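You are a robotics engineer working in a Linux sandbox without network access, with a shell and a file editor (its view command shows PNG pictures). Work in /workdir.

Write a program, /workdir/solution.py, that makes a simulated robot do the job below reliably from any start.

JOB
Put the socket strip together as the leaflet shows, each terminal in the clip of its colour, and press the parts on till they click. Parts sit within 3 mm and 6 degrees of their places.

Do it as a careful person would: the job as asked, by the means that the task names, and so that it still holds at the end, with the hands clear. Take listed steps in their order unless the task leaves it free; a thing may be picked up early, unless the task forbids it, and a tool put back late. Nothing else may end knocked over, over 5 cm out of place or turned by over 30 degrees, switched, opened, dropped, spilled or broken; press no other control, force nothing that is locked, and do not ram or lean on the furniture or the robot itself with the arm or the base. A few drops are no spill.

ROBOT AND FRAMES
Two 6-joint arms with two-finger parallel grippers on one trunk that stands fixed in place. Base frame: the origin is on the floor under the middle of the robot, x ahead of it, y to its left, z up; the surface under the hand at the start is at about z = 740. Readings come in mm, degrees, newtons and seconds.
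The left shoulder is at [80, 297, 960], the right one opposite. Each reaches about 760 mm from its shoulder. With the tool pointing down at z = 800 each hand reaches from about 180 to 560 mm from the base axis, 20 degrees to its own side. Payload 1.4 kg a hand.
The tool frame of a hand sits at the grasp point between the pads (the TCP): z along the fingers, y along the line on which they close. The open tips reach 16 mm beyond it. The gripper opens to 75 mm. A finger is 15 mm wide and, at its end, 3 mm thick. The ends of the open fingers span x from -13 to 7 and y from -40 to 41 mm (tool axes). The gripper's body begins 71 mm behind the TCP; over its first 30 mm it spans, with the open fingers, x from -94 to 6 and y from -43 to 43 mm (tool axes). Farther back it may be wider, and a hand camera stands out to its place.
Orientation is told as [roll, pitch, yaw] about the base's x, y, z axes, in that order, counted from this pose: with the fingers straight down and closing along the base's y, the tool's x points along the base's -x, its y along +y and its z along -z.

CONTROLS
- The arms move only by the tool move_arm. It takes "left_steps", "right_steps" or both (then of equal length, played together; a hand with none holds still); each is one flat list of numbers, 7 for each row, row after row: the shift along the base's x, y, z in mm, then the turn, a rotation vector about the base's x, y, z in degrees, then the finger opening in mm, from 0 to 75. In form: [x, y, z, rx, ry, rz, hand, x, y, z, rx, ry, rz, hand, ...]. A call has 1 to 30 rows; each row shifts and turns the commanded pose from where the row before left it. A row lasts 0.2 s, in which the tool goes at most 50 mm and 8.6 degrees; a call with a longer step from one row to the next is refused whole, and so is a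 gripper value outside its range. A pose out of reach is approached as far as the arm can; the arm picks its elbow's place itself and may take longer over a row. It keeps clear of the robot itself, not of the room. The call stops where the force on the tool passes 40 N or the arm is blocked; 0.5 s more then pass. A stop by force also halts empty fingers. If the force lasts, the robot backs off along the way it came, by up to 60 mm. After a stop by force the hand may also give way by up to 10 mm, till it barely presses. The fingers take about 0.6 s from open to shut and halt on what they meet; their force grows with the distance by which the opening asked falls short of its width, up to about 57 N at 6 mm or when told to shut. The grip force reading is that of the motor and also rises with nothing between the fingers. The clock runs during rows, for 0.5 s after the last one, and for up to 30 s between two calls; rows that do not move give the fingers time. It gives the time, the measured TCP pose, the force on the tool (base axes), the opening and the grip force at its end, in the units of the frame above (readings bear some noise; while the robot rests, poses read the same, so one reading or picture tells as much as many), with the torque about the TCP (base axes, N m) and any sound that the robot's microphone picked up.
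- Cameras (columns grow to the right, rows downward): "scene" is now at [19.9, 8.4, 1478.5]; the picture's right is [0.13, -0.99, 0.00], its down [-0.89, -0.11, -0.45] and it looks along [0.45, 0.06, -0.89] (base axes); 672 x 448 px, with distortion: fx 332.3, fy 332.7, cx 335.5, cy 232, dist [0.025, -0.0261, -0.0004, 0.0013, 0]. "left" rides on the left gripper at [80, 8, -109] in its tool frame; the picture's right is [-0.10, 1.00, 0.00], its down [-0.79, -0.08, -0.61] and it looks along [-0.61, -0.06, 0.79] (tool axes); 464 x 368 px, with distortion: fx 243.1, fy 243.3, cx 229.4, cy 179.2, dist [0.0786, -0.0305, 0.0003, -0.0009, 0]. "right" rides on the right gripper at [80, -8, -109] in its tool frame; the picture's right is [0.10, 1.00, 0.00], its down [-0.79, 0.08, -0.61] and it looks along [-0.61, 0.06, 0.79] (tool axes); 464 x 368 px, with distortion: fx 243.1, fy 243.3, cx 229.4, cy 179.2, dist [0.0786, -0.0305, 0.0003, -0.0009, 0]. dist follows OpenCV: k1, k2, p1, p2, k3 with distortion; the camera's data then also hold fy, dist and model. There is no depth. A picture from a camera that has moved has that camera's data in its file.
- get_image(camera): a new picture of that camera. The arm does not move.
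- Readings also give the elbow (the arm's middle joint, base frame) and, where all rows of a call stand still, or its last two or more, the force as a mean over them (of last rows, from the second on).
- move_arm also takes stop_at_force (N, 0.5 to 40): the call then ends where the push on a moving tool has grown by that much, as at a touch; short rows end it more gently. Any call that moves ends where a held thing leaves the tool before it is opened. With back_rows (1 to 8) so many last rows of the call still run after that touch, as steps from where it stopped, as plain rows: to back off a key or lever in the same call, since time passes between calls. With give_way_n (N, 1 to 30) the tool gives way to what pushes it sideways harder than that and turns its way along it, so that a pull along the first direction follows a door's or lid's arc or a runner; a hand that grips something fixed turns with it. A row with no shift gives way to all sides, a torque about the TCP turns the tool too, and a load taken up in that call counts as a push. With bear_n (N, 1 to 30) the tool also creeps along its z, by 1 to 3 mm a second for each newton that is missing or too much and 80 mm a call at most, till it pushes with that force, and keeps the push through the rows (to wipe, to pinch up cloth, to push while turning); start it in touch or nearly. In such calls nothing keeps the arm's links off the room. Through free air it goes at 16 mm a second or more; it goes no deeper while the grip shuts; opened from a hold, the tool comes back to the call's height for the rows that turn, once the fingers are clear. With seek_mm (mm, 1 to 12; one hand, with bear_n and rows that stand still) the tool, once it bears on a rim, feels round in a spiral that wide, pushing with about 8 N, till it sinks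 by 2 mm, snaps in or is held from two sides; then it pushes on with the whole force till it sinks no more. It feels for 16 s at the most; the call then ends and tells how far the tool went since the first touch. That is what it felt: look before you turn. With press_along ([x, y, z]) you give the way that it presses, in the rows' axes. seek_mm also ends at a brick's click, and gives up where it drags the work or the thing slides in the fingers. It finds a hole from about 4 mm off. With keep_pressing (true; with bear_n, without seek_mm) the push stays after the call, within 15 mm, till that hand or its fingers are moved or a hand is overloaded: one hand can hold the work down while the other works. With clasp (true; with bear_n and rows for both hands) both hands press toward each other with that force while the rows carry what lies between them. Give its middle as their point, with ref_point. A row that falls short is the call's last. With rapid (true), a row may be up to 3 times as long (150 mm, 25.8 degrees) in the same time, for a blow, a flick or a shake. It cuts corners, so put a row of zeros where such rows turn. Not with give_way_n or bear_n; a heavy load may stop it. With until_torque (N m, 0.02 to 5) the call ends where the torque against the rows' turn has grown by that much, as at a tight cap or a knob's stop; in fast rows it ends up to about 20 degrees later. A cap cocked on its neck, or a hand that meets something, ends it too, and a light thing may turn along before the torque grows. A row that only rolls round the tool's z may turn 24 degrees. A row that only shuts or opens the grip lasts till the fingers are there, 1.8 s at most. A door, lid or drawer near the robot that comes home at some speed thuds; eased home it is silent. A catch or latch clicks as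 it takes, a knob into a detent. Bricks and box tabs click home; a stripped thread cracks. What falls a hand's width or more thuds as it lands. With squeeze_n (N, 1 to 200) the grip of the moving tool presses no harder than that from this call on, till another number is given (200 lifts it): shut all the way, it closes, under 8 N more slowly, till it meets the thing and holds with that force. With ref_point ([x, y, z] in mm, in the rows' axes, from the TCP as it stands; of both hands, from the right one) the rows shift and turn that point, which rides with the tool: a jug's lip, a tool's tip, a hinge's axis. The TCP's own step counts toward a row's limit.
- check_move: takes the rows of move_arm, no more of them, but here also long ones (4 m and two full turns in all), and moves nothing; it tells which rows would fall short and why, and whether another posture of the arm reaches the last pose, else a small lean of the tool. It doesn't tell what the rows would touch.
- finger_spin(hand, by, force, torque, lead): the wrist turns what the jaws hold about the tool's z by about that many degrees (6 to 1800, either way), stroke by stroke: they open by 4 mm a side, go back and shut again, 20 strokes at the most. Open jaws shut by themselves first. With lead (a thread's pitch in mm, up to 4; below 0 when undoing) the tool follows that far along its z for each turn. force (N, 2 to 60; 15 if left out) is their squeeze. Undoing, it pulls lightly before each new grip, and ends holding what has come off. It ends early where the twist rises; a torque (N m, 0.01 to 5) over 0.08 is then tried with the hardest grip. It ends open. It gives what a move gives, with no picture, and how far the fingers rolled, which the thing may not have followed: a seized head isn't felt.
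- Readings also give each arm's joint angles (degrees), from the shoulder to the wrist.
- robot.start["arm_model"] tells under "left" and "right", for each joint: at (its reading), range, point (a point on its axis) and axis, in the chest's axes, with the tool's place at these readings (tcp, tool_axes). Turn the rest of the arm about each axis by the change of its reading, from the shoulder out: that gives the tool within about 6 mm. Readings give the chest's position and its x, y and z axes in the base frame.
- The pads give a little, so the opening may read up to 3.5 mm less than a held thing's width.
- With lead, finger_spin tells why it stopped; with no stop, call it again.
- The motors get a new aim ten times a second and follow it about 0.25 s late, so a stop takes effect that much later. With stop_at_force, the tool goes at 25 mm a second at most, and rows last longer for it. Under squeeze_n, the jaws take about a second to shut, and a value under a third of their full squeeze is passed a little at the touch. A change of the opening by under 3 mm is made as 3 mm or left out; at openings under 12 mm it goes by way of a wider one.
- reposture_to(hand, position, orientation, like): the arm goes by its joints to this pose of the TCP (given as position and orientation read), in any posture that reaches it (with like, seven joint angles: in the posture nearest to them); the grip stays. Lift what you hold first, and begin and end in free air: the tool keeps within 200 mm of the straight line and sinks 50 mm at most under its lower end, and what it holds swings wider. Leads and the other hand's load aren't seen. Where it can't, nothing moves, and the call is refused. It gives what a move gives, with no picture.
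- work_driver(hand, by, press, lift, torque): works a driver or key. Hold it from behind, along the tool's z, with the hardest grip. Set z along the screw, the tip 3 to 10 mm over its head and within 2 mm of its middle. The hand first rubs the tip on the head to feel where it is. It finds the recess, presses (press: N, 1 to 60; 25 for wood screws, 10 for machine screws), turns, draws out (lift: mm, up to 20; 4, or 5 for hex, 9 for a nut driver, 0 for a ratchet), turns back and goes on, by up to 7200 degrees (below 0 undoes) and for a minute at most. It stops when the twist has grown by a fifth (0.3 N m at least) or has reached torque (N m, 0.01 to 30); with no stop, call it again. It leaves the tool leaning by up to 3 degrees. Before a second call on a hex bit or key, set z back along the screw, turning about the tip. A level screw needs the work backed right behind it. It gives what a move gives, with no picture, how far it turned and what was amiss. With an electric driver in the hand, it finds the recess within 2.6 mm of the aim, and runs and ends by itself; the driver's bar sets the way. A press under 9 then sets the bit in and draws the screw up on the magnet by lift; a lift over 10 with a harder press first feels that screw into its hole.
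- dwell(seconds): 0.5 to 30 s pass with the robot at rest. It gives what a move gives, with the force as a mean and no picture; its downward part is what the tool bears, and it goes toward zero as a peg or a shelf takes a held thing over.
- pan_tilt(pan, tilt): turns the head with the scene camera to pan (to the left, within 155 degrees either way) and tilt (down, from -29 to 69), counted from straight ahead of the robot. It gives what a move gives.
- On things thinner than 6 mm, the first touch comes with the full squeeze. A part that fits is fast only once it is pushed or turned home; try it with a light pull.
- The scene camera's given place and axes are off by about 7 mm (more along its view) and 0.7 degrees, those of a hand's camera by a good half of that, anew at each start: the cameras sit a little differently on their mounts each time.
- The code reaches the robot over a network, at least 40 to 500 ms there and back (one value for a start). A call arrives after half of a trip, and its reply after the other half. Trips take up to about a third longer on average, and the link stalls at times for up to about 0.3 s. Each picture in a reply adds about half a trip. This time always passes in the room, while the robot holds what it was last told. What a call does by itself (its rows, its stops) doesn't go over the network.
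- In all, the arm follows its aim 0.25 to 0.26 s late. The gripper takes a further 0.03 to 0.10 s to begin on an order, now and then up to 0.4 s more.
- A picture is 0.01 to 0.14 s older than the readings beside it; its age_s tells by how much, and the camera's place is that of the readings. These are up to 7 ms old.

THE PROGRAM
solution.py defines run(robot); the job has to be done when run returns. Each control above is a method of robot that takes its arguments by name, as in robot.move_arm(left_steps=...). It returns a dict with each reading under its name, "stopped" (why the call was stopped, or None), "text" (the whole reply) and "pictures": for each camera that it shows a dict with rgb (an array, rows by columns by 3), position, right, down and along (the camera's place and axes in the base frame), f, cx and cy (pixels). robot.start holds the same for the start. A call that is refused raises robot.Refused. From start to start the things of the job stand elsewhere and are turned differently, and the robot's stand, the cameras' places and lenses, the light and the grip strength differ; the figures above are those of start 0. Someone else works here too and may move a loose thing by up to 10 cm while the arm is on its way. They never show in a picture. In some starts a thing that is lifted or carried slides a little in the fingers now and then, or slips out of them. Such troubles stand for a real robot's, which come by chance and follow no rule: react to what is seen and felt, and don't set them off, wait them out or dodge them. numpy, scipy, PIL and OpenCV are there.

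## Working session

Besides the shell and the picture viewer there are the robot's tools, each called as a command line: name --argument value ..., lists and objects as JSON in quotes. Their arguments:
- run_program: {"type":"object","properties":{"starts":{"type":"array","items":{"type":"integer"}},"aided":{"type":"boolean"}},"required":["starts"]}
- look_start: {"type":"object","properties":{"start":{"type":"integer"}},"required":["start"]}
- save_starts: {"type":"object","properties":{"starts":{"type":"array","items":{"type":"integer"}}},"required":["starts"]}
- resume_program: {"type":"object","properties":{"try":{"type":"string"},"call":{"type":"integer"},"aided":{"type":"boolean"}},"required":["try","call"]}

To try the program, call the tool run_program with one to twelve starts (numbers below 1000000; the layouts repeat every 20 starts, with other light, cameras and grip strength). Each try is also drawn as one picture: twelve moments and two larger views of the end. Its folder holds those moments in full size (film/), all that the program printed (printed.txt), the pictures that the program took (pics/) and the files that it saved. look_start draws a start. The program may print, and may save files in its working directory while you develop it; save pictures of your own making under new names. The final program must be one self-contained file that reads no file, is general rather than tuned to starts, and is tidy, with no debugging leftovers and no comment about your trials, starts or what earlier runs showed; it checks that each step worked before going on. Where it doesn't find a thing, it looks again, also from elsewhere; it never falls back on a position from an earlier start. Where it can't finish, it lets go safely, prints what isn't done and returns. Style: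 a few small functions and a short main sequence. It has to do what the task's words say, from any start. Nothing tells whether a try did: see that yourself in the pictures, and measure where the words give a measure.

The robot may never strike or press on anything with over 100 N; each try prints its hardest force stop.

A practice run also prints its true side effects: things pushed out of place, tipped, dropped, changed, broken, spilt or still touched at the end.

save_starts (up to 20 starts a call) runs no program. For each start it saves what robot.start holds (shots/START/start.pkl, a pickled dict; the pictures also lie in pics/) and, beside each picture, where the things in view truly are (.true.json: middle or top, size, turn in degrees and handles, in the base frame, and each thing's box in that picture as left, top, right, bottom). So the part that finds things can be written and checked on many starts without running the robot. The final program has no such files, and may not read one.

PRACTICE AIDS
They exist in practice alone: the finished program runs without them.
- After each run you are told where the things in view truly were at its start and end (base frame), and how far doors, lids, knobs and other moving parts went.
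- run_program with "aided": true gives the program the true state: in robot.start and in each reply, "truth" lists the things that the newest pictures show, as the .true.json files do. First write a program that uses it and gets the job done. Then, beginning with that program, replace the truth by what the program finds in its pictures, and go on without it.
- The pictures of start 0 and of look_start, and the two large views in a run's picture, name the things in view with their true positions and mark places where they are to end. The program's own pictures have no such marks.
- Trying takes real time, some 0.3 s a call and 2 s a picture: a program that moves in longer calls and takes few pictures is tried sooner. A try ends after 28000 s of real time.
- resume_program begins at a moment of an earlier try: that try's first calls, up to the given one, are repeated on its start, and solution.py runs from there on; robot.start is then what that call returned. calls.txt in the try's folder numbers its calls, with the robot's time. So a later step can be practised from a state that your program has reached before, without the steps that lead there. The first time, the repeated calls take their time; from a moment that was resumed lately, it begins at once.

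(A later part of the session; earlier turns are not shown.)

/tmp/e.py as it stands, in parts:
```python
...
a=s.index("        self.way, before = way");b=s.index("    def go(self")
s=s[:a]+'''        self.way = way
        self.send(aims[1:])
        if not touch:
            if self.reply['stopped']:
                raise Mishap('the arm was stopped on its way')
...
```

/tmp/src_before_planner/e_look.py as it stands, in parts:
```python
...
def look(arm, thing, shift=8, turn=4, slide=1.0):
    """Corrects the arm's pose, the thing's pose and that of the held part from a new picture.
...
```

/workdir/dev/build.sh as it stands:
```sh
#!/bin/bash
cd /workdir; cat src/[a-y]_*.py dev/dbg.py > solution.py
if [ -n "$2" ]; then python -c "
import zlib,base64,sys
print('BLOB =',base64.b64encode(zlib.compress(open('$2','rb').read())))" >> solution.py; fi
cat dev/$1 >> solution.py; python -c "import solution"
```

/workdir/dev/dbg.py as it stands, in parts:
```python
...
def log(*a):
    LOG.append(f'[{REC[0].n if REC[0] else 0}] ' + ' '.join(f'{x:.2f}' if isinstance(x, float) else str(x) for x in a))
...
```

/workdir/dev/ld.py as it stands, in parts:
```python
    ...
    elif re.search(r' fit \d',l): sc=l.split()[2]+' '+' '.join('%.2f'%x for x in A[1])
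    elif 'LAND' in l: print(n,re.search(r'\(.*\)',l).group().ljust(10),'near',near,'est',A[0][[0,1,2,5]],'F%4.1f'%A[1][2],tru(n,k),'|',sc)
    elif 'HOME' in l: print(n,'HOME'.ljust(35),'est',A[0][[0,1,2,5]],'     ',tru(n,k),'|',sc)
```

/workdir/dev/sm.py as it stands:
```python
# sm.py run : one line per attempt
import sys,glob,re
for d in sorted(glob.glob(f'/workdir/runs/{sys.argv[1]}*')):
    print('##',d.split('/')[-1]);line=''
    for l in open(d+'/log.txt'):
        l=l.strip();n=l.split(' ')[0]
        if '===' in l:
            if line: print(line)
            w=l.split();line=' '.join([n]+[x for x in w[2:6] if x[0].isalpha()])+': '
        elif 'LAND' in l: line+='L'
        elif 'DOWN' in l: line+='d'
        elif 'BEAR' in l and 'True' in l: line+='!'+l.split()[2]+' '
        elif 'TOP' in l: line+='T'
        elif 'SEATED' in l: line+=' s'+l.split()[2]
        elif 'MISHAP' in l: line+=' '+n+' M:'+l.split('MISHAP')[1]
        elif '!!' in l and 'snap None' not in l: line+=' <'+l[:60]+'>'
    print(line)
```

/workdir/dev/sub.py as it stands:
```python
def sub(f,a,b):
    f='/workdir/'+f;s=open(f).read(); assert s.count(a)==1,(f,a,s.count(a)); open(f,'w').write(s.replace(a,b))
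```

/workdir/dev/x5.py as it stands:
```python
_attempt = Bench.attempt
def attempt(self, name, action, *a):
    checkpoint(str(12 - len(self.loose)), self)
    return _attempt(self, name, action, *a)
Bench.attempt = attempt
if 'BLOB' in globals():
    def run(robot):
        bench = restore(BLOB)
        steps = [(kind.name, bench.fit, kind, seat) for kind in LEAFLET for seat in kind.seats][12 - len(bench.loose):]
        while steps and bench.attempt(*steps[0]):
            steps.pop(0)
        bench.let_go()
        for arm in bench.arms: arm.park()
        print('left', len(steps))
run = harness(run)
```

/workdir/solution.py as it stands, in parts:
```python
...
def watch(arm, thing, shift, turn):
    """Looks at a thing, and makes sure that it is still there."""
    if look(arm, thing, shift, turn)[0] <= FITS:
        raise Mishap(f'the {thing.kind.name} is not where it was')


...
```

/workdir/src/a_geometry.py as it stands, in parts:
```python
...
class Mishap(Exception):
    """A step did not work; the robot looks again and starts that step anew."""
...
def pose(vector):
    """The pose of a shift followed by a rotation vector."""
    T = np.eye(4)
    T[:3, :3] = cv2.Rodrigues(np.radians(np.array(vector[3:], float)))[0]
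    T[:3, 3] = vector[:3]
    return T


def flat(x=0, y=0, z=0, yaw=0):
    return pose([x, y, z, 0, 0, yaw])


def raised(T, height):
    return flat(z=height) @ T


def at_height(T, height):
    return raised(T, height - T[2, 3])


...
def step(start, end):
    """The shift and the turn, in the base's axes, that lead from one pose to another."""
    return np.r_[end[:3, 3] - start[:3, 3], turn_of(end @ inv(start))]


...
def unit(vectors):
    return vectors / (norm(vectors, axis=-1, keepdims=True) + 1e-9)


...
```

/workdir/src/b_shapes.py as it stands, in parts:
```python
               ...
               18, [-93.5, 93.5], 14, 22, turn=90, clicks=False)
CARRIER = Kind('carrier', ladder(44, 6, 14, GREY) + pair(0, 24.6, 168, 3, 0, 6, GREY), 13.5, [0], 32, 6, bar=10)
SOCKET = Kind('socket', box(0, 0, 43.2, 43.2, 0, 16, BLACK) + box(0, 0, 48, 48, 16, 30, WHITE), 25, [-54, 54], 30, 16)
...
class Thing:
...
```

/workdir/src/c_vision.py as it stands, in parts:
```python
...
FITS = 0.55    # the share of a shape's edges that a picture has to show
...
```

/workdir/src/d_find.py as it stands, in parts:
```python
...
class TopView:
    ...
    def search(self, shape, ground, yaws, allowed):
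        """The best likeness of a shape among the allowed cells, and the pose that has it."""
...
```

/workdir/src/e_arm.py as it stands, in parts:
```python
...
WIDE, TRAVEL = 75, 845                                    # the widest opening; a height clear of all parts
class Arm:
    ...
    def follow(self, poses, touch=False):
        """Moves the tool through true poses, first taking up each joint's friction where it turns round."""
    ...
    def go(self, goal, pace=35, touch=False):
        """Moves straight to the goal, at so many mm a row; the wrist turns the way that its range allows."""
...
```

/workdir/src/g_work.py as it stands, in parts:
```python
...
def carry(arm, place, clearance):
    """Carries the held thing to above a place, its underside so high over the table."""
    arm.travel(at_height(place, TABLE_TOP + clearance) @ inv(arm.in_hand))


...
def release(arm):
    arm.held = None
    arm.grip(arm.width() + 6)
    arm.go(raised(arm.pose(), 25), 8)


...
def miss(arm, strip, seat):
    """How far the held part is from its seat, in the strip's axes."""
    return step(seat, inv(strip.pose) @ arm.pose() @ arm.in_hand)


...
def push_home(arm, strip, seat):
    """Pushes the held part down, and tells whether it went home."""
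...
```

run_program --starts '[5,14]' --aided true

```text
start 5: the program ran to its end; ended at 1204 s after 554 calls; force stops 0; side effects: none; picture: runs/022_start5/film.png
truly, at the start (base frame, mm): socket housing middle [431.0, -7.0, 759.0], turned -76.0 degrees; cable grommet middle [417.0, 375.0, 756.0], turned -89.0 degrees; cable grommet middle [419.0, 285.0, 756.0], turned -89.0 degrees; brown terminal middle [350.0, 259.0, 752.0], turned -89.0 degrees; green terminal middle [346.0, 399.0, 752.0], turned -89.0 degrees; blue terminal middle [348.0, 329.0, 752.0], turned -89.0 degrees; carrier frame middle [523.0, 333.0, 751.0], turned -89.0 degrees; socket module middle [394.0, -215.0, 759.0], turned -76.0 degrees; socket module middle [433.0, -371.0, 759.0], turned -76.0 degrees; switch module middle [413.0, -293.0, 757.0], turned -76.0 degrees; switch rocker middle [326.0, -274.0, 750.0], turned -76.0 degrees; switch rocker middle [345.0, -351.0, 750.0], turned -76.0 degrees; cover frame middle [505.0, -270.0, 750.0], turned -76.0 degrees; green module tray middle [432.0, -288.0, 746.0], turned -76.0 degrees; green terminal tray middle [448.0, 331.0, 746.0], turned -89.0 degrees; socket leaflet middle [724.0, 83.0, 873.0], turned -90.0 degrees
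truly, at the end (base frame, mm): socket housing middle [529.0, 336.0, 763.0], turned -86.0 degrees; cable grommet middle [535.0, 243.0, 770.0], turned -86.0 degrees; brown terminal middle [526.0, 386.0, 757.0], turned -86.0 degrees; green terminal middle [529.0, 336.0, 757.0], turned -86.0 degrees; blue terminal middle [532.0, 286.0, 757.0], turned -86.0 degrees; carrier frame middle [530.0, 336.0, 784.0], turned -86.0 degrees; socket module middle [394.0, -215.0, 759.0], turned -76.0 degrees; socket module middle [433.0, -371.0, 759.0], turned -76.0 degrees; switch module middle [413.0, -293.0, 757.0], turned -76.0 degrees; switch rocker middle [326.0, -274.0, 750.0], turned -76.0 degrees; switch rocker middle [345.0, -351.0, 750.0], turned -76.0 degrees; cover frame middle [505.0, -270.0, 750.0], turned -76.0 degrees; green terminal tray middle [448.0, 331.0, 746.0], turned -89.0 degrees; green module tray middle [432.0, -288.0, 746.0], turned -76.0 degrees; spray rose middle [590.0, -605.0, 754.0], turned -90.0 degrees
grommet: it does not go in
carrier: the housing is not where it was
carrier: the housing is not in sight
carrier: the housing is not in sight
carrier: the housing is not in sight
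carrier: the housing is not in sight
carrier: the housing is not in sight
hands: the housing is not in sight
hands: the housing is not in sight
hands: the housing is not in sight
hands: the housing is not in sight
hands: the housing is not in sight
hands: the housing is not in sight
not done: carrier, socket, socket, switch, rocker, rocker, cover

start 14: the program ran to its end; ended at 2003 s after 1037 calls; force stops 0; side effects: none; picture: runs/022_start14/film.png
truly, at the start (base frame, mm): socket housing middle [360.0, 55.0, 759.0], turned -93.0 degrees; cable grommet middle [381.0, 377.0, 756.0], turned -89.0 degrees; cable grommet middle [383.0, 287.0, 756.0], turned -89.0 degrees; brown terminal middle [314.0, 261.0, 752.0], turned -89.0 degrees; green terminal middle [311.0, 401.0, 752.0], turned -89.0 degrees; blue terminal middle [312.0, 331.0, 752.0], turned -89.0 degrees; carrier frame middle [487.0, 334.0, 751.0], turned -89.0 degrees; socket module middle [362.0, -115.0, 759.0], turned -92.0 degrees; socket module middle [356.0, -274.0, 759.0], turned -92.0 degrees; switch module middle [359.0, -194.0, 757.0], turned -92.0 degrees; switch rocker middle [281.0, -151.0, 750.0], turned -92.0 degrees; switch rocker middle [278.0, -231.0, 750.0], turned -92.0 degrees; cover frame middle [454.0, -198.0, 750.0], turned -92.0 degrees; green terminal tray middle [412.0, 333.0, 746.0], turned -89.0 degrees; green module tray middle [379.0, -195.0, 746.0], turned -92.0 degrees; socket leaflet middle [680.0, 60.0, 873.0], turned -90.0 degrees
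truly, at the end (base frame, mm): socket housing middle [364.0, 54.0, 759.0], turned -94.0 degrees; cable grommet middle [358.0, -39.0, 766.0], turned -93.0 degrees; brown terminal middle [368.0, 104.0, 753.0], turned -94.0 degrees; green terminal middle [364.0, 54.0, 753.0], turned -93.0 degrees; blue terminal middle [361.0, 4.0, 753.0], turned -94.0 degrees; carrier frame middle [364.0, 54.0, 779.0], turned -94.0 degrees; socket module middle [361.0, 0.0, 785.0], turned -94.0 degrees; socket module middle [368.0, 108.0, 785.0], turned -94.0 degrees; switch module middle [364.0, 54.0, 784.0], turned -94.0 degrees; switch rocker middle [285.0, -146.0, 750.0], turned -92.0 degrees; switch rocker middle [298.0, -231.0, 767.0], turned -90.0 degrees; cover frame middle [454.0, -198.0, 750.0], turned -92.0 degrees; green terminal tray middle [412.0, 333.0, 746.0], turned -89.0 degrees; spray rose middle [540.0, -555.0, 754.0], turned -90.0 degrees; green module tray middle [379.0, -195.0, 746.0], turned -92.0 degrees; swirl ring middle [540.0, -630.0, 754.0], turned -90.0 degrees
blue terminal: it does not go in
switch: it does not go in
switch: it does not go in
switch: it does not go in
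switch: it does not go in
rocker: it does not go in
rocker: the rocker is not where it was
rocker: the rocker is not where it was
rocker: the rocker is not where it was
rocker: the rocker is not where it was
rocker: the rocker is not where it was
not done: rocker, rocker, cover
```

```bash
cd /workdir && sed -i "s/'near',near,//" dev/ld.py && python dev/sm.py 022; python dev/ld.py 022_start5 | cut -c1-130; grep -A14 "LAND carrier" runs/022_start5/log.txt | tail -16 | cut -c1-170
```

```text
## 022_start14
[4] fit brown terminal left: LLLLd!15  s0.85
[51] fit green terminal left: LLLd!15  s0.85
[85] fit blue terminal left: LLLLLLLLLLLLLLLL [175] M: blue terminal it does not go in
[185] fit blue terminal left: LLLLLLLLLLLLLLLd!15  s0.85
[283] fit grommet left: LLLd s0.83
[320] fit grommet left: LLLLd s0.79
[360] fit carrier left: Ld!20  s0.66
[387] fit socket right: Ld!15  s0.95
[425] fit socket right: Ld!15  s0.96
[449] fit switch right: LLLLLLLLLLLLLLLL [539] M: switch it does not go in
[549] fit switch right: LLLLLLLLLLLLLLLL [639] M: switch it does not go in
[649] fit switch right: LLLLLLLLLLLLLLLL [739] M: switch it does not go in
[749] fit switch right: LLLLLLLLLLLLLLLL [841] M: switch it does not go in
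[851] fit switch right: LLLLd!20 T s0.78
[899] fit rocker right: LLLLLLLLLLLLLLLL [993] M: rocker it does not go in <[1001] !! resync [-2.68  0.24 -1.55  1.87  0.58 -1.87]>
[1003] fit rocker right:  [1009] M: rocker the rocker is not where it was
[1013] fit rocker right:  [1015] M: rocker the rocker is not where it was
[1019] fit rocker right:  [1021] M: rocker the rocker is not where it was
[1025] fit rocker right:  [1027] M: rocker the rocker is not where it was
[1031] fit rocker right:  [1033] M: rocker the rocker is not where it was
## 022_start5
[4] move housing right: 
[30] fit brown terminal left: Ld!15  s0.85
[68] fit green terminal left: Ld!15  s0.80
[96] fit blue terminal left: LLLLLLLLLLd!15  s0.85
[165] fit grommet left: LLLLLLLLd s0.78
[225] fit grommet left: LLLLLLLLLLLLLLLL [317] M: grommet it does not go in
[327] fit grommet left: LLLLLLLLLd s0.91
[394] fit carrier left: LdLdLdLdLLdLdLdLLd [524] M: carrier the housing is not where it was [534] M: carrier the housing is not in sight [536] M: carrier the housing is not in sight [538] M: carrier the housing is not in sight [540] M: carrier the housing is not in sight [542] M: carrier the housing is not in sight [544] M: hands the housing is not in sight [546] M: hands the housing is not in sight [548] M: hands the housing is not in sight [550] M: hands the housing is not in sight [552] M: hands the housing is not in sight [554] M: hands the housing is not in sight
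[4] === move housing right 3.10 [428.11  -6.8 ] [330.   -2.5] [ -0. -15. 102.]
[30] === fit brown terminal left 3.00 [  0. -15. -75.] [  0. -15. -90.]
58 (0.0, 0.0) est [  0.1   0.0   1.2   0.1] F 4.1 T[  0.0  -0.9   1.0] yaw 1 tilt 1 | 20 0.74 0.67
64 HOME                                est [ -0.0  -0.1   0.1   0.3]       T[  0.0  -0.9   0.0] yaw 1 tilt 1 | 21 0.69 0.75
[68] === fit green terminal left 3.00 [  0. -15. -90.] [  0.  -15.  -89.8]
86 (0.0, 0.0) est [  0.1   0.0   1.5  -0.1] F 3.4 T[  0.0   0.0   1.0] yaw 0 tilt 2 | 30 0.84 0.50
92 HOME                                est [ -0.1   0.4   0.2   0.0]       T[  1.0   0.0   0.0] yaw 0 tilt 2 | 31 0.80 0.67
[96] === fit blue terminal left 3.00 [  0. -15. -90.] [ -0.   -15.   -89.38]
110 (0.0, 0.0) est [ -2.4   2.5   6.4   0.3] F 6.2 T[ -2.0   2.8   5.0] yaw 1 tilt 2 | 38 0.85 0.75
115 (0.6, -1.1) est [  3.5   0.9   6.2   0.1] F 5.5 T[  4.0   0.9   5.0] yaw 0 tilt 1 | 40 0.84 0.67
120 (-1.5, -1.3) est [ -0.2   3.2   6.2   0.1] F 4.8 T[ -0.0   2.9   5.0] yaw 1 tilt 2 | 42 0.84 0.75
125 (-1.7, -2.6) est [ -1.2   0.4   5.0   0.1] F 4.6 T[ -0.0   0.9   4.0] yaw 1 tilt 2 | 44 0.84 0.75
130 (-1.0, -2.4) est [  1.6   0.1   6.0   0.1] F 5.6 T[  2.0  -0.0   5.0] yaw 0 tilt 2 | 46 0.84 0.58
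135 (-2.0, -2.0) est [ -0.7  -0.3   2.9  -0.2] F 1.9 T[  0.0  -1.0   2.0] yaw -1 tilt 2 | 48 0.82 0.69
140 (0.0, -1.6) est [  0.8  -0.9   5.7  -0.1] F 5.2 T[  2.0  -1.0   5.0] yaw -1 tilt 2 | 50 0.83 0.80
145 (-2.0, -1.0) est [ -3.7  -1.9   5.8   0.0] F 6.2 T[ -3.0  -2.0   5.0] yaw 0 tilt 2 | 52 0.86 0.76
150 (-0.0, 1.0) est [  1.2   1.4   6.0   0.1] F 6.7 T[  2.0   1.0   5.0] yaw 0 tilt 2 | 54 0.85 0.53
155 (-0.9, -1.1) est [ -0.8   0.4   2.1   0.1] F 3.4 T[  0.0  -0.0   1.0] yaw 0 tilt 2 | 56 0.81 0.75
161 HOME                                est [ -0.7   0.1   0.8   0.1]       T[  0.0  -0.0   0.0] yaw 0 tilt 2 | 57 0.82 0.75
[165] === fit grommet left 3.00 [ -0. -15.  -0.] [  0.   -15.     1.42]
181 (0.0, 0.0) est [ -0.7   1.1  22.7   0.1] F 7.0 T[ -0.5   3.0  22.0] yaw 0 tilt 0 | 65 0.86 0.91
186 (0.3, -0.7) est [  0.4   0.6  23.6   0.3] F 6.9 T[  1.5   1.4  23.0] yaw 1 tilt 0 | 67 0.87 0.91
191 (0.0, -1.2) est [  1.0  -0.4  24.3  -0.1] F 8.2 T[  1.5  -0.6  23.0] yaw 0 tilt 0 | 69 0.86 0.91
196 (-0.5, -1.5) est [  0.1  -0.5  22.2   0.2] F 5.9 T[  0.5   0.4  21.0] yaw 0 tilt 0 | 71 0.89 0.88
201 (-0.5, -1.1) est [  0.1  -0.8  21.9  -0.2] F 5.3 T[  0.5   1.4  19.0] yaw -1 tilt 0 | 73 0.87 0.91
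206 (-0.4, -0.5) est [ -0.1  -0.5  22.5   0.1] F 6.8 T[  0.4   0.8  21.0] yaw 0 tilt 0 | 75 0.89 0.91
211 (0.7, -0.4) est [  0.4  -0.0  23.8   0.0] F 7.4 T[  0.4   0.8  23.0] yaw 0 tilt 0 | 77 0.85 0.91
216 (-1.0, -0.8) est [ -0.9  -1.7  16.2   0.1] F 1.5 T[ -0.5  -0.3  15.0] yaw 0 tilt 0 | 79 0.84 0.87
221 HOME                                est [ -0.9  -1.6   1.0   0.1]       T[ -0.5  -1.3   0.0] yaw 0 tilt 0 | 80 0.80 0.89
[225] === fit grommet left 3.34 [ -0. -15.  -0.] [  0.   -15.     0.09]
241 (0.0, 0.0) est [  1.7   1.7  23.8  -0.2] F 3.6 T[  1.5   2.3  24.0] yaw 1 tilt 1 | 88 0.80 0.86
246 (-0.8, -1.2) est [  3.4   0.7  23.9  -0.1] F 4.2 T[  3.5   1.4  24.0] yaw 1 tilt 1 | 90 0.87 0.86
251 (-2.2, -1.9) est [  0.5  -0.4  20.7  -0.1] F 2.5 T[  0.5   0.3  20.0] yaw 1 tilt 1 | 92 0.81 0.89
256 (-2.1, -1.1) est [ -0.5   1.0  21.9  -0.1] F 2.1 T[ -0.5   2.2  22.0] yaw 1 tilt 1 | 94 0.85 0.86
261 (-1.6, -1.3) est [  0.9  -1.2  23.1  -0.1] F 2.9 T[  1.5   0.3  23.0] yaw 1 tilt 1 | 96 0.78 0.83
266 (-1.8, -0.9) est [ -0.0  -0.6  21.0  -0.1] F 1.7 T[  0.5   0.3  21.0] yaw 1 tilt 1 | 98 0.80 0.83
271 (-0.5, -0.2) est [  1.1   2.8  23.2  -0.0] F 3.7 T[  1.4   3.3  23.0] yaw 1 tilt 1 | 100 0.85 0.83
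276 (-2.3, -1.8) est [ -0.2  -0.4  22.8   0.2] F 1.3 T[  0.5   0.3  22.0] yaw 1 tilt 1 | 102 0.83 0.89
281 (-1.5, -0.5) est [ -3.5  -1.0  24.4  -0.4] F 4.7 T[ -2.5   0.2  24.0] yaw 1 tilt 2 | 104 0.86 0.86
286 (0.3, -2.0) est [  1.0   0.7  23.3   0.4] F 3.3 T[  1.5   2.3  23.0] yaw 1 tilt 1 | 106 0.85 0.83
291 (-0.3, -2.0) est [ -0.5  -0.1  21.4  -0.1] F 2.7 T[ -0.5   1.2  21.0] yaw 1 tilt 1 | 108 0.79 0.86
296 (-0.0, -1.5) est [ -0.2   1.7  22.1   0.2] F 3.7 T[ -0.5   2.2  22.0] yaw 1 tilt 1 | 110 0.81 0.83
301 (2.1, -2.0) est [  3.9  -0.9  24.3   0.1] F 4.5 T[  3.5  -1.3  24.0] yaw 0 tilt 1 | 112 0.84 0.89
306 (-2.8, -1.9) est [ -4.2  -1.1  24.3  -0.5] F 5.2 T[ -4.5  -1.4  24.0] yaw 0 tilt 1 | 114 0.82 0.92
311 (0.2, 0.3) est [  0.6  -1.3  21.7  -0.0] F 3.9 T[  0.5  -1.4  21.0] yaw 0 tilt 2 | 116 0.85 0.86
316 (-0.1, -1.9) est [  0.1  -0.7  21.2   0.2] F 2.4 T[  0.5  -1.4  21.0] yaw 0 tilt 1 | 118 0.86 0.83
[327] === fit grommet left 3.75 [ -0. -15.  -0.] [ -0. -15.  -0.]
345 (0.0, 0.0) est [  0.0   5.6  21.9   0.3] F 1.9 T[  0.4   5.3  22.0] yaw 1 tilt 0 | 126 0.83 0.79
350 (-0.0, -2.5) est [ -2.9  -0.3  23.9   0.2] F 5.2 T[ -2.5   0.2  24.0] yaw 1 tilt 1 | 128 0.84 0.88
355 (1.3, -2.5) est [  0.5  -1.6  21.7   0.0] F 4.6 T[  0.6  -1.7  22.0] yaw 1 tilt 1 | 130 0.81 0.85
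360 (0.9, -1.3) est [  1.1  -0.7  23.0   0.1] F 3.6 T[  0.6  -0.7  23.0] yaw 1 tilt 1 | 132 0.84 0.91
365 (0.2, -1.0) est [ -1.6   3.3  23.7   0.6] F 4.3 T[ -1.6   3.2  24.0] yaw 1 tilt 1 | 134 0.84 0.88
370 (0.9, -2.8) est [  0.8  -3.1  22.7   0.1] F 4.8 T[  0.7  -2.7  23.0] yaw 1 tilt 1 | 136 0.83 0.85
375 (1.4, -1.2) est [ -0.3  -1.7  21.7   0.1] F 3.7 T[ -0.4  -1.8  22.0] yaw 1 tilt 1 | 138 0.80 0.91
380 (-0.1, -0.2) est [ -2.5  -1.1  23.8  -0.3] F 5.3 T[ -2.4  -0.8  24.0] yaw 0 tilt 1 | 140 0.83 0.82
385 (1.4, 0.9) est [ -0.2   0.3  18.6   0.2] F 1.7 T[ -0.5   1.2  18.0] yaw 1 tilt 1 | 142 0.82 0.90
390 HOME                                est [ -0.1  -0.9   0.3   0.1]       T[ -0.5   0.2   0.0] yaw 1 tilt 1 | 143 0.77 0.82
[394] === fit carrier left 3.33 [  0. -15. -90.] [  0.   -15.   -88.64]
412 (0.0, 0.0) est [  0.9   0.0   0.8  -0.2] F 3.1 T[  0.0   0.0   1.0] yaw 0 tilt 1 | 152 0.65 0.55
420 HOME                                est [  1.0   0.0   0.4  -0.2]       T[  0.0   0.0   1.0] yaw 0 tilt 0 | 153 0.63 0.58
425 (-0.4, -0.0) est [ -3.0   0.2   3.3   0.1] F 2.8 T[ -2.0  -0.1   2.0] yaw 1 tilt 1 | 155 0.62 0.51
433 HOME                                est [ -3.6   0.1   3.7   0.2]       T[ -2.0  -0.1   0.0] yaw 1 tilt 1 | 156 0.71 0.51
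438 (1.0, -0.1) est [  1.1   0.2   0.4   0.2] F 3.2 T[  1.0   0.0   1.0] yaw 0 tilt 0 | 158 0.70 0.56
446 HOME                                est [  1.0   0.1   0.4   0.1]       T[  1.0   0.0   1.0] yaw 0 tilt 0 | 159 0.68 0.54
451 (0.3, -0.2) est [  2.1   0.3   2.4  -0.1] F 3.7 T[  1.0   0.0   3.0] yaw 0 tilt 0 | 161 0.70 0.56
459 HOME                                est [  0.2  -0.0   0.5  -0.0]       T[  0.0   0.0   1.0] yaw 0 tilt 0 | 162 0.71 0.56
464 (-0.7, -0.3) est [ -1.8   2.2   4.4   0.5] F 5.6 T[ -3.1   2.9   6.0] yaw 0 tilt 0 | 164 0.71 0.62
469 (0.2, -1.2) est [  2.7  -0.0   3.2  -0.2] F 3.9 T[  2.0   0.0   4.0] yaw 0 tilt 0 | 166 0.79 0.54
477 HOME                                est [  0.6   0.5   0.5  -0.3]       T[  0.0   0.0   1.0] yaw 0 tilt 0 | 167 0.67 0.51
482 (0.0, -1.0) est [  0.3   0.1   0.7   0.3] F 4.2 T[ -1.0  -0.0   1.0] yaw 1 tilt 1 | 169 0.73 0.57
490 HOME                                est [ -0.6   0.1   1.3   0.2]       T[ -1.0  -0.0   1.0] yaw 1 tilt 0 | 170 0.65 0.58
495 (-1.5, -0.9) est [ -3.3  -0.2   3.8   0.4] F 5.1 T[ -4.0  -0.1   3.0] yaw 1 tilt 1 | 172 0.65 0.54
503 HOME                                est [ -4.3   0.1   3.2   0.1]       T[ -3.0   0.0   0.0] yaw 0 tilt 2 | 173 0.61 0.58
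508 (0.6, 0.3) est [ -2.5  -0.2   4.3   0.3] F 3.3 T[ -1.0   0.0   3.0] yaw 1 tilt 1 | 175 0.70 0.57
513 (1.6, -1.0) est [  0.4  -0.0   1.5   0.3] F 4.2 T[  0.0   0.0   1.0] yaw 0 tilt 1 | 177 0.72 0.52
521 HOME                                est [ -0.4   0.6   1.2  -0.1]       T[  0.0   0.0   1.0] yaw 0 tilt 1 | 178 0.67 0.53
[513]    fit 177 housing [ 0.06  0.02 -0.07 -0.07  0.06 -0.04 -1.06 -0.49  0.24 -0.03 -0.03 -0.05  0.02  0.06  0.01] score [0.72 0.52] [136. 168.]
[513] LAND carrier (1.6, -1.0) [ 0.39 -0.04  1.46 -0.28  0.66  0.26] [-1.2, 1.2, 4.2]
[514] DOWN [ 0.25  0.23  0.93 -0.27  0.63  0.35] [-3.8, 2.4, 5.0]
[515] BEAR 10 [-2.3, 0.9, 12.9] False
[516] BEAR 15 [-2.8, 1.4, 18.4] False
[517] BEAR 20 [-3.4, 3.1, 23.3] False
[518] BEAR 25 [-2.1, 1.4, 26.9] False
[521]    fit 178 housing [-0.01 -0.06  0.1  -0.    0.04 -0.02  2.03  1.11  0.14  0.11  0.   -0.05 -0.01 -0.53  0.02] score [0.67 0.53] [139. 170.]
[521] HOME [-0.37  0.55  1.21 -0.41  0.84 -0.08]
[524]    fit 179 housing [-0.12  0.11  0.11  0.02  0.02 -0.01  2.75 -1.24 -0.2   0.06  0.03 -0.02 -0.03 -0.14 -0.01] score [0.45 0.62] [150. 171.]
[524] MISHAP carrier the housing is not where it was
[534] survey housing 0.36 [616.75 -21.03 740.  ] -180.00
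[534] survey cover 0.84 [ 502.85 -270.44  744.  ] -78.00
[534] survey rocker 0.99 [ 340.61 -352.39  744.  ] -75.00
[534] survey rocker 0.98 [ 323.38 -273.59  744.  ] -75.00
[534] survey switch 0.95 [ 410.55 -294.6   744.  ] -75.00
```

```bash
cd /workdir && python dev/ld.py 022_start14 449 500 | cut -c1-130;python dev/ld.py 022_start14 549 580 | cut -c1-130; python dev/ld.py 022_start14 851 950 | cut -c1-130; grep -n "grasp err\|closed" runs/022_start14/log.txt | tail -22 | cut -d: -f2-| tr '\n' ' '
```

```text
[449] === fit switch right 3.00 [  0. -15.  90.] [  0.   -15.    85.88]
463 (0.0, 0.0) est [  0.0   0.5  14.1   0.1] F 2.8 T[  0.9   1.1  15.0] yaw 0 tilt 0 | 169 0.90 0.79
468 (-0.5, -0.3) est [ -1.0   1.8  14.9  -0.2] F 1.5 T[ -0.1   2.0  15.0] yaw 0 tilt 1 | 171 0.89 0.82
473 (-0.2, -1.0) est [ -2.3   0.4  15.1  -0.1] F 2.6 T[ -1.1   0.9  16.0] yaw 0 tilt 1 | 173 0.89 0.80
478 (0.6, -1.1) est [ -2.0  -0.1  15.0   0.2] F 1.7 T[ -1.0  -0.1  15.0] yaw 0 tilt 1 | 175 0.90 0.82
483 (1.2, -0.9) est [ -1.7   0.9  15.5   0.2] F 1.0 T[ -0.1   1.0  16.0] yaw 0 tilt 1 | 177 0.90 0.79
488 (1.6, -1.2) est [ -0.9   0.4  15.6  -0.1] F 1.7 T[ -0.1   1.0  16.0] yaw 0 tilt 1 | 179 0.88 0.80
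493 (2.6, -1.1) est [  0.6   1.4  15.2  -0.1] F 1.3 T[  1.9   1.1  15.0] yaw 0 tilt 1 | 181 0.87 0.84
498 (0.4, -1.6) est [ -2.1  -0.1  16.0  -0.0] F 1.7 T[ -1.0  -0.1  16.0] yaw 0 tilt 1 | 183 0.90 0.76
[549] === fit switch right 3.00 [  0. -15.  90.] [  0. -15.  84.]
563 (0.0, 0.0) est [  0.8   1.8  15.0  -0.0] F 4.7 T[  1.9   2.1  16.0] yaw 0 tilt 1 | 205 0.89 0.83
568 (-0.6, -0.8) est [ -2.5   1.1  14.8   0.1] F 2.4 T[ -1.1   1.9  16.0] yaw 0 tilt 1 | 207 0.88 0.81
573 (0.3, -1.2) est [ -2.4  -0.5  15.4  -0.3] F 1.7 T[ -1.0  -0.1  16.0] yaw 0 tilt 0 | 209 0.91 0.85
578 (1.2, -0.8) est [ -0.0   1.5  15.8   0.3] F 1.0 T[  0.9   2.1  17.0] yaw 0 tilt 0 | 211 0.88 0.82
[851] === fit switch right 3.00 [  0. -15.  90.] [  0. -15.  84.]
865 (0.0, 0.0) est [  0.2   1.7  15.7  -0.1] F 6.3 T[  0.9   2.1  16.0] yaw 0 tilt 1 | 314 0.90 0.77
870 (-0.2, -0.8) est [  0.5   1.2  14.9  -0.1] F 2.7 T[  0.9   2.1  15.0] yaw 0 tilt 1 | 316 0.86 0.78
875 (-0.6, -1.2) est [ -2.2   0.2  15.1   0.0] F 1.5 T[ -1.1   0.9  16.0] yaw 0 tilt 0 | 318 0.90 0.83
880 (0.2, -1.2) est [ -0.7  -0.4  12.4  -0.2] F 0.2 T[  0.0   0.0  13.0] yaw 0 tilt 0 | 320 0.92 0.70
887 HOME                                est [ -0.4  -0.0   0.6  -0.1]       T[ -0.1   1.0   1.0] yaw 0 tilt 1 | 321 0.85 0.69
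[899] === fit rocker right 3.00 [  0. -15.  90.] [  0.   -15.    84.72]
917 (0.0, 0.0) est [ -1.7   2.8   6.2  -0.1] F 2.3 T[ -0.2   3.2   7.0] yaw -1 tilt 1 | 330 0.84 0.88
922 (0.8, -1.2) est [ -2.5   0.5   6.4   0.0] F 2.3 T[ -1.1   1.1   7.0] yaw -1 tilt 1 | 332 0.81 0.93
927 (2.0, -1.3) est [ -0.6   0.6   5.9  -0.1] F 2.0 T[  0.9   1.2   6.0] yaw -1 tilt 1 | 334 0.87 0.88
932 (1.9, -1.3) est [  1.6   2.1   5.4  -0.5] F 2.8 T[  2.8   2.4   6.0] yaw -1 tilt 0 | 336 0.82 0.90
937 (0.8, -2.1) est [ -2.6   0.0   7.0   0.0] F 1.2 T[ -1.0   0.1   7.0] yaw -1 tilt 1 | 338 0.84 0.83
942 (2.1, -1.8) est [ -0.5   0.4   6.4   0.2] F 1.4 T[  0.9   1.2   7.0] yaw -1 tilt 1 | 340 0.85 0.88
947 (3.1, -1.7) est [  2.2  -0.1   5.5  -0.1] F 2.1 T[  3.0   0.4   6.0] yaw -1 tilt 1 | 342 0.81 0.85
[369] closed 57.80 59.0 [403] grasp err [ 1.93  0.32  1.06 -0.33 -0.37 -0.4 ] [405] grasp err [-0.52  1.08 -0.62 -0.05 -0.01  0.21] [407] grasp err [-2.15  0.45 -0.72 -0.1   0.34  0.33] [408] closed 46.90 48.0 [431] grasp err [ 0.67 -0.1  -0.52  0.1   0.07 -0.22] [432] closed 46.90 48.0 [455] grasp err [ 0.53  0.45  0.91 -0.02 -0.19  0.27] [456] closed 46.90 48.0 [555] grasp err [-0.14  0.23 -0.5  -0.08  0.01  0.22] [556] closed 46.90 48.0 [655] grasp err [ 0.03  0.03  0.5   0.1  -0.24  0.14] [656] closed 46.90 48.0 [755] grasp err [ 0.48 -1.67  0.32 -0.03 -0.38  0.05] [757] grasp err [ 0.    0.72 -0.42  0.11 -0.1  -0.11] [758] closed 46.90 48.0 [857] grasp err [ 0.78  0.14  0.38  0.04 -0.29 -0.12] [858] closed 46.90 48.0 [905] grasp err [ 4.55  2.1   1.36  0.53 -0.83 -0.1 ] [907] grasp err [-1.18 -1.15 -1.4  -0.42  0.65 -0.2 ] [909] grasp err [-0.04 -0.41  1.28 -0.3   0.05  0.  ] [910] closed 46.20 46.5 
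```

```bash
cd /workdir && cat > dev/x7.py <<'E'
TILT = {'terminal': (4, 3), 'grommet': (-2, 4), 'carrier': (1, 3), 'socket': (3, 3), 'switch': (3, 3), 'rocker': (-5, -4), 'cover': (-1.5, -3)}
VAR = [[(-2, 14, 1), (-2, 11, 1), (-2, 8, 1), (-2, 5, 1), (-2, 2, 1), (-2, -1, 1), (-1, -1.6, 1), (0, -2.2, 1), (1, -2.8, 1), (2, -3.4, 1), (3, -4, 1), (3, -4.5, 0.6), (2.5, -5, 0.3), (2, -5.5, 0)],
       [(-2.5, 14, 1), (-2.5, 11, 1), (-2.5, 8, 1), (-2.5, 5, 1), (-2.5, 2, 1), (-2.5, -1, 1), (-1, -1.4, 1), (0.5, -1.8, 1), (2, -2.2, 1), (3.5, -2.6, 1), (5, -3, 1), (5, -3.5, 0.6), (5, -4, 0.3), (4, -5, 0)]]
def scoop(arm, strip, seat, v, flip=1):
    kind = arm.held.kind
    tool = seat @ inv(arm.in_hand)
    ahead = -unit(tool[:2, 0]).round()
    out = (inv(strip.pose) @ np.r_[arm.pivots[0], 1])[:2]
    side = np.sign(seat[:2, 3] - out) * (1 - abs(ahead))
    p = (ahead + side) * flip
    tx, ty = TILT[kind.name.split()[-1]]
    def at(s, z, t):
        return strip.pose @ flat(*seat[:3, 3]) @ pose([*(p * s), kind.lead_in + z, -p[1] * ty * t, p[0] * tx * t, 0]) @ flat(*-seat[:3, 3]) @ seat @ inv(arm.in_hand)
    arm.go(at(*VAR[v][0]), 8)
    watch(arm, strip, 2, 1)
    before = strip.pose
    arm.follow([at(*k) for k in VAR[v][1:]], touch=True)
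    look(arm, strip, 3, 1.5)
    log('LAND', kind.name, (v, *p.astype(int).tolist(), round(float(norm(step(before, strip.pose)[:2])), 1)), miss(arm, strip, seat), arm.reply[arm.side + '_wrist_force'])
    return miss(arm, strip, seat)
def insert(arm, strip, seat, clearance):
    kind, arm.clicked = arm.held.kind, False
    carry(arm, strip.pose @ seat, clearance)
    if look(arm, strip, 8, 4, 0.7)[0] <= FITS:
        raise Mishap('the housing is not where it was')
    for k in range(16):
        error = scoop(arm, strip, seat, k % 2, -1 if k in (2, 3) else 1)
        if k >= 5 and error[2] < kind.lead_in - 2 and push_home(arm, strip, seat):
            break
        arm.go(raised(strip.pose @ flat(*error[:2] * 0.5) @ seat @ inv(arm.in_hand), kind.lead_in + 5), 4, touch=True)
    else:
        raise Mishap('it does not go in')
    if arm.held:
        release(arm)
    arm.go(at_height(arm.pose(), max(TRAVEL, arm.pose()[2, 3])), 15)
    seated = look(arm, strip, 3, 1.5, 0.5, seated=Thing(kind, flat(*seat[:3, 3])))[1]
    log('SEATED', seated)
E
cat dev/x5.py >> dev/x7.py
python - <<'E'
exec(open('/workdir/dev/sub.py').read())
sub('src/b_shapes.py',"GREY), 13.5, [0], 32","GREY), 15, [0], 32")
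E
cat > dev/sc.py <<'E'
# sc.py run : per part, outcomes of landings (true z below lead-in = in)
import sys,subprocess,re,glob
LI={'terminal':4.5,'grommet':22,'carrier':6,'socket':16,'switch':16,'rocker':6,'cover':14}
for d in sorted(glob.glob(f'/workdir/runs/{sys.argv[1]}*')):
    d=d.split('/')[-1];print('##',d);line=''
    for l in subprocess.run(['python','/workdir/dev/ld.py',d],capture_output=True,text=True).stdout.split('\n'):
        if '===' in l:
            print(line);w=l.split();line=w[0]+' '+w[3][:7]+':';k=[x for x in LI if x in l];k=k[0] if k else None
        elif 'T[' in l and 'HOME' not in l:
            t=[float(x) for x in re.search(r'T\[(.*?)\]',l).group(1).split()];a=re.search(r'\((.*?)\)',l).group(1).split(', ')
            line+=f' {a[0]}'+(f'in{t[2]:.0f}' if t[2]<LI[k]-1.9 else f'X({t[0]:.0f},{t[1]:.0f},{t[2]:.0f})')+(f'm{a[3]}' if float(a[3])>2.5 else '')
    print(line)
E
dev/build.sh x7.py
```

```text
(no output)
```

run_program --starts '[5,14]' --aided true

```text
start 5: the program ran to its end; ended at 496 s after 217 calls; force stops 0; side effects: none; picture: runs/023_start5/film.png
truly, at the start (base frame, mm): socket housing middle [431.0, -7.0, 759.0], turned -76.0 degrees; cable grommet middle [417.0, 375.0, 756.0], turned -89.0 degrees; cable grommet middle [419.0, 285.0, 756.0], turned -89.0 degrees; brown terminal middle [350.0, 259.0, 752.0], turned -89.0 degrees; green terminal middle [346.0, 399.0, 752.0], turned -89.0 degrees; blue terminal middle [348.0, 329.0, 752.0], turned -89.0 degrees; carrier frame middle [523.0, 333.0, 751.0], turned -89.0 degrees; socket module middle [394.0, -215.0, 759.0], turned -76.0 degrees; socket module middle [433.0, -371.0, 759.0], turned -76.0 degrees; switch module middle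 [413.0, -293.0, 757.0], turned -76.0 degrees; switch rocker middle [326.0, -274.0, 750.0], turned -76.0 degrees; switch rocker middle [345.0, -351.0, 750.0], turned -76.0 degrees; cover frame middle [505.0, -270.0, 750.0], turned -76.0 degrees; green module tray middle [432.0, -288.0, 746.0], turned -76.0 degrees; green terminal tray middle [448.0, 331.0, 746.0], turned -89.0 degrees; socket leaflet middle [724.0, 83.0, 873.0], turned -90.0 degrees
truly, at the end (base frame, mm): socket housing middle [371.0, -31.0, 759.0], turned -87.0 degrees; cable grommet middle [458.0, 291.0, 756.0], turned -109.0 degrees; cable grommet middle [419.0, 285.0, 756.0], turned -89.0 degrees; brown terminal middle [368.0, 19.0, 753.0], turned -86.0 degrees; green terminal middle [371.0, -31.0, 753.0], turned -87.0 degrees; blue terminal middle [373.0, -81.0, 753.0], turned -88.0 degrees; carrier frame middle [523.0, 333.0, 751.0], turned -89.0 degrees; socket module middle [394.0, -215.0, 759.0], turned -76.0 degrees; socket module middle [433.0, -371.0, 759.0], turned -76.0 degrees; switch module middle [413.0, -293.0, 757.0], turned -76.0 degrees; switch rocker middle [326.0, -274.0, 750.0], turned -76.0 degrees; switch rocker middle [345.0, -351.0, 750.0], turned -76.0 degrees; cover frame middle [505.0, -270.0, 750.0], turned -76.0 degrees; green terminal tray middle [448.0, 331.0, 746.0], turned -89.0 degrees; green module tray middle [432.0, -288.0, 746.0], turned -76.0 degrees; spray rose middle [590.0, -605.0, 754.0], turned -90.0 degrees
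grommet: the grommet is not where it was
grommet: the grommet lies at another angle
grommet: the grommet is not where it was
grommet: the grommet lies at another angle
grommet: the grommet is not where it was
grommet: the grommet lies at another angle
not done: grommet, grommet, carrier, socket, socket, switch, rocker, rocker, cover

start 14: the program ran to its end; ended at 2752 s after 1336 calls; force stops 0; side effects: none; picture: runs/023_start14/film.png
truly, at the start (base frame, mm): socket housing middle [360.0, 55.0, 759.0], turned -93.0 degrees; cable grommet middle [381.0, 377.0, 756.0], turned -89.0 degrees; cable grommet middle [383.0, 287.0, 756.0], turned -89.0 degrees; brown terminal middle [314.0, 261.0, 752.0], turned -89.0 degrees; green terminal middle [311.0, 401.0, 752.0], turned -89.0 degrees; blue terminal middle [312.0, 331.0, 752.0], turned -89.0 degrees; carrier frame middle [487.0, 334.0, 751.0], turned -89.0 degrees; socket module middle [362.0, -115.0, 759.0], turned -92.0 degrees; socket module middle [356.0, -274.0, 759.0], turned -92.0 degrees; switch module middle [359.0, -194.0, 757.0], turned -92.0 degrees; switch rocker middle [281.0, -151.0, 750.0], turned -92.0 degrees; switch rocker middle [278.0, -231.0, 750.0], turned -92.0 degrees; cover frame middle [454.0, -198.0, 750.0], turned -92.0 degrees; green terminal tray middle [412.0, 333.0, 746.0], turned -89.0 degrees; green module tray middle [379.0, -195.0, 746.0], turned -92.0 degrees; socket leaflet middle [680.0, 60.0, 873.0], turned -90.0 degrees
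truly, at the end (base frame, mm): socket housing middle [520.0, 46.0, 759.0], turned -115.0 degrees; cable grommet middle [481.0, -39.0, 766.0], turned -117.0 degrees; carrier frame middle [520.0, 46.0, 779.0], turned -115.0 degrees; socket module middle [543.0, 95.0, 785.0], turned -115.0 degrees; socket module middle [497.0, -3.0, 785.0], turned -115.0 degrees; switch module middle [520.0, 46.0, 784.0], turned -115.0 degrees; switch rocker middle [525.0, 57.0, 797.0], turned -114.0 degrees; switch rocker middle [314.0, -239.0, 750.0], turned -94.0 degrees; cover frame middle [454.0, -212.0, 750.0], turned -94.0 degrees; green terminal tray middle [412.0, 333.0, 746.0], turned -89.0 degrees; spray rose middle [540.0, -555.0, 754.0], turned -90.0 degrees; green module tray middle [380.0, -207.0, 746.0], turned -94.0 degrees; swirl ring middle [540.0, -630.0, 754.0], turned -90.0 degrees; new cartridge middle [535.0, -710.0, 764.0], turned -90.0 degrees; white parts tray middle [600.0, -630.0, 746.0], turned -90.0 degrees
grommet: it does not go in
grommet: it does not go in
grommet: it does not go in
grommet: it does not go in
grommet: it does not go in
rocker: it is out of reach
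rocker: it is out of reach
rocker: it does not go in
rocker: it is out of reach
rocker: it is out of reach
rocker: no arm can bring it to its place
rocker: no arm can bring it to its place
not done: rocker, cover
```

```bash
cd /workdir && python dev/sm.py 023; python dev/sc.py 023
```

```text
## 023_start14
[4] fit brown terminal left: LLLLLLd!15  s0.85
[61] fit green terminal left: LLLLLLd!15  s0.81
[110] fit blue terminal left: LLLLLLd!15  s0.85
[159] fit grommet left: LLLLLLd s0.87
[211] fit grommet left: LLLLLLLLLLLLLLLL [305] M: grommet it does not go in
[315] fit grommet left: LLLLLLLLLLLLLLLL [407] M: grommet it does not go in
[417] fit grommet left: LLLLLLLLLLLLLLLL [511] M: grommet it does not go in
[521] fit grommet left: LLLLLLLLLLLLLLLL [613] M: grommet it does not go in
[623] fit grommet left: LLLLLLLLLLLLLLLL [715] M: grommet it does not go in
[725] fit grommet left: LLLLLLLLLLLd s0.94
[802] fit carrier left: LLLLLLd!20  s0.76
[856] fit socket left: LLLLLLd!15  s0.96
[909] fit socket right: LLLLLLd!15  s0.96
[972] fit switch right: LLLLLLd!15  <[1018] !! pop None> s0.85
[1023] fit rocker right: LL [1047] M: rocker it is out of reach
[1057] fit rocker left: LLLLLLLLLLd!15  s0.75
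[1130] fit rocker right:  <[1132] !! resync [-1.23  2.14 -1.73  0.01  0.75 -1.63]>LL [1156] M: rocker it is out of reach
[1166] fit rocker right: LLLLLLLLLLLLLLLL [1258] M: rocker it does not go in
[1268] fit rocker right: LL [1292] M: rocker it is out of reach
[1302] fit rocker right: LL [1322] M: rocker it is out of reach [1332] M: rocker no arm can bring it to its place [1334] M: rocker no arm can bring it to its place
## 023_start5
[4] move housing right: 
[28] fit brown terminal left: LLLLLLd!15  s0.85
[91] fit green terminal left: LLLLLLd!15  s0.85
[140] fit blue terminal left: LLLLLLd!15  s0.85
[189] fit grommet left:  [193] M: grommet the grommet is not where it was
[197] fit grommet left:  [199] M: grommet the grommet lies at another angle
[199] fit grommet left:  [201] M: grommet the grommet is not where it was
[205] fit grommet left:  [207] M: grommet the grommet lies at another angle
[207] fit grommet left:  [209] M: grommet the grommet is not where it was
[213] fit grommet left:  [215] M: grommet the grommet lies at another angle
## 023_start14

[4] brown: 0X(-4,-2,5) 1in1m3.0 0in1 1in1m3.4 0in1 1in1
[61] green: 0in1 1in1m4.2 0X(2,-1,5) 1in1 0X(1,0,4) 1in1m3.0
[110] blue: 0X(-0,4,5) 1X(-2,1,5)m3.1 0X(-0,3,5) 1in1 0X(-1,1,4) 1in1m2.6
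[159] grommet: 0X(-1,3,22) 1X(0,3,22)m3.9 0X(3,4,23) 1X(1,3,23) 0X(0,2,22) 1in14m2.6
[211] grommet: 0X(-0,4,22) 1X(-0,2,21) 0X(3,5,24) 1X(2,4,24) 0X(0,3,23) 1X(0,2,22) 0X(0,3,22) 1X(2,3,23) 0X(1,5,22) 1X(5,10,24) 0X(1,7,23) 1X(0,1,22) 0X(0,2,22) 1X(1,4,23) 0X(0,3,23) 1X(1,4,23)
[315] grommet: 0in6 1X(2,1,21) 0X(4,5,23) 1X(0,4,23) 0X(1,5,22) 1X(2,4,22) 0X(2,1,22) 1X(1,6,22) 0X(2,3,22) 1X(2,3,22) 0X(2,4,22) 1X(1,6,22) 0X(0,6,22) 1X(0,5,22) 0X(0,7,23) 1X(0,5,22)
[417] grommet: 0X(-1,5,22) 1X(0,4,22) 0X(4,4,23) 1X(2,5,23) 0X(0,2,22) 1X(1,6,22) 0X(1,7,23) 1X(2,3,22) 0X(2,4,22) 1X(1,6,22) 0X(2,2,22) 1X(2,4,22) 0X(1,6,23) 1X(2,6,23) 0X(1,6,22) 1X(0,7,23)
[521] grommet: 0X(0,5,22) 1X(0,5,22) 0X(2,3,23) 1X(0,3,23)m2.6 0X(1,4,22) 1X(1,5,22) 0X(0,4,22) 1X(1,6,23) 0X(0,5,23) 1X(6,8,24) 0X(1,5,23) 1X(5,8,24) 0X(1,4,22) 1X(1,4,22) 0X(2,8,24) 1X(5,10,24)
[623] grommet: 0X(0,3,22) 1X(2,6,23) 0X(0,3,22) 1X(3,3,23) 0X(0,2,22) 1X(1,5,23) 0X(1,5,22) 1X(1,3,22) 0X(0,5,22) 1X(0,2,22) 0X(-0,0,21) 1X(0,3,22) 0X(0,1,22) 1X(0,4,22) 0X(0,3,22) 1X(1,3,23)
[725] grommet: 0X(0,2,22) 1X(-3,3,24) 0X(2,4,24) 1X(-0,2,22) 0X(0,4,22) 1X(1,5,23) 0X(0,4,22) 1X(0,4,22) 0X(0,2,22) 1X(1,5,22) 0in14
[802] carrier: 0in1m3.0 1X(7,11,6) 0in1 1in1 0in1m3.7 1in1m2.8
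[856] socket: 0in9 1in10 0in9 1in9m2.8 0in9 1in9
[909] socket: 0in6 1in4 0X(-0,3,15) 1X(2,2,15) 0in8 1in7
[972] switch: 0in2 1in4 0X(1,1,15) 1in14 0in6 1in7
[1023] rocker: 0X(4,-2,7)m9.1 1in4m7.9
[1057] rocker: 0X(0,-4,7)m8.3 1X(-2,-5,7)m9.4 0X(1,1,7) 1X(-0,-0,6) 0in2 1X(-0,-1,6)m6.5 0X(1,-1,6)m4.8 1X(1,-0,6)m6.4 0X(1,-0,6)m3.8 1in2m5.1
[1130] rocker: 0X(1,1,5)m6.9 1X(1,0,5)m7.3
[1166] rocker: 0X(1,0,5)m5.0 1X(1,5,6)m6.2 0X(-4,3,12) 1X(-3,4,12) 0X(2,2,6)m5.1 1X(2,1,6)m7.8 0X(2,-0,6)m6.1 1X(5,0,6)m8.6 0X(4,1,7)m5.9 1X(2,1,6)m7.5 0X(2,-1,6)m4.6 1X(3,1,6)m7.7 0X(3,-0,6)m5.9 1X(3,1,7)m7.7 0X(3,-1,7)m6.2 1X(4,1,7)m8.2
[1268] rocker: 0in3m5.9 1X(1,-0,5)m6.0
[1302] rocker: 0X(-0,1,5)m3.0 1X(2,2,7)m6.8
## 023_start5

[4] housing:
[28] brown: 0X(-2,-1,5) 1in1 0X(-2,2,5) 1in2m3.4 0X(-2,-1,5) 1in1
[91] green: 0in1 1in1m3.6 0X(2,3,5) 1in1 0in1 1in1m3.7
[140] blue: 0in1 1in1m3.8 0X(2,3,5) 1X(0,1,5) 0in1 1in1m4.7
[189] grommet:
[197] grommet:
[199] grommet:
[205] grommet:
[207] grommet:
[213] grommet:
```

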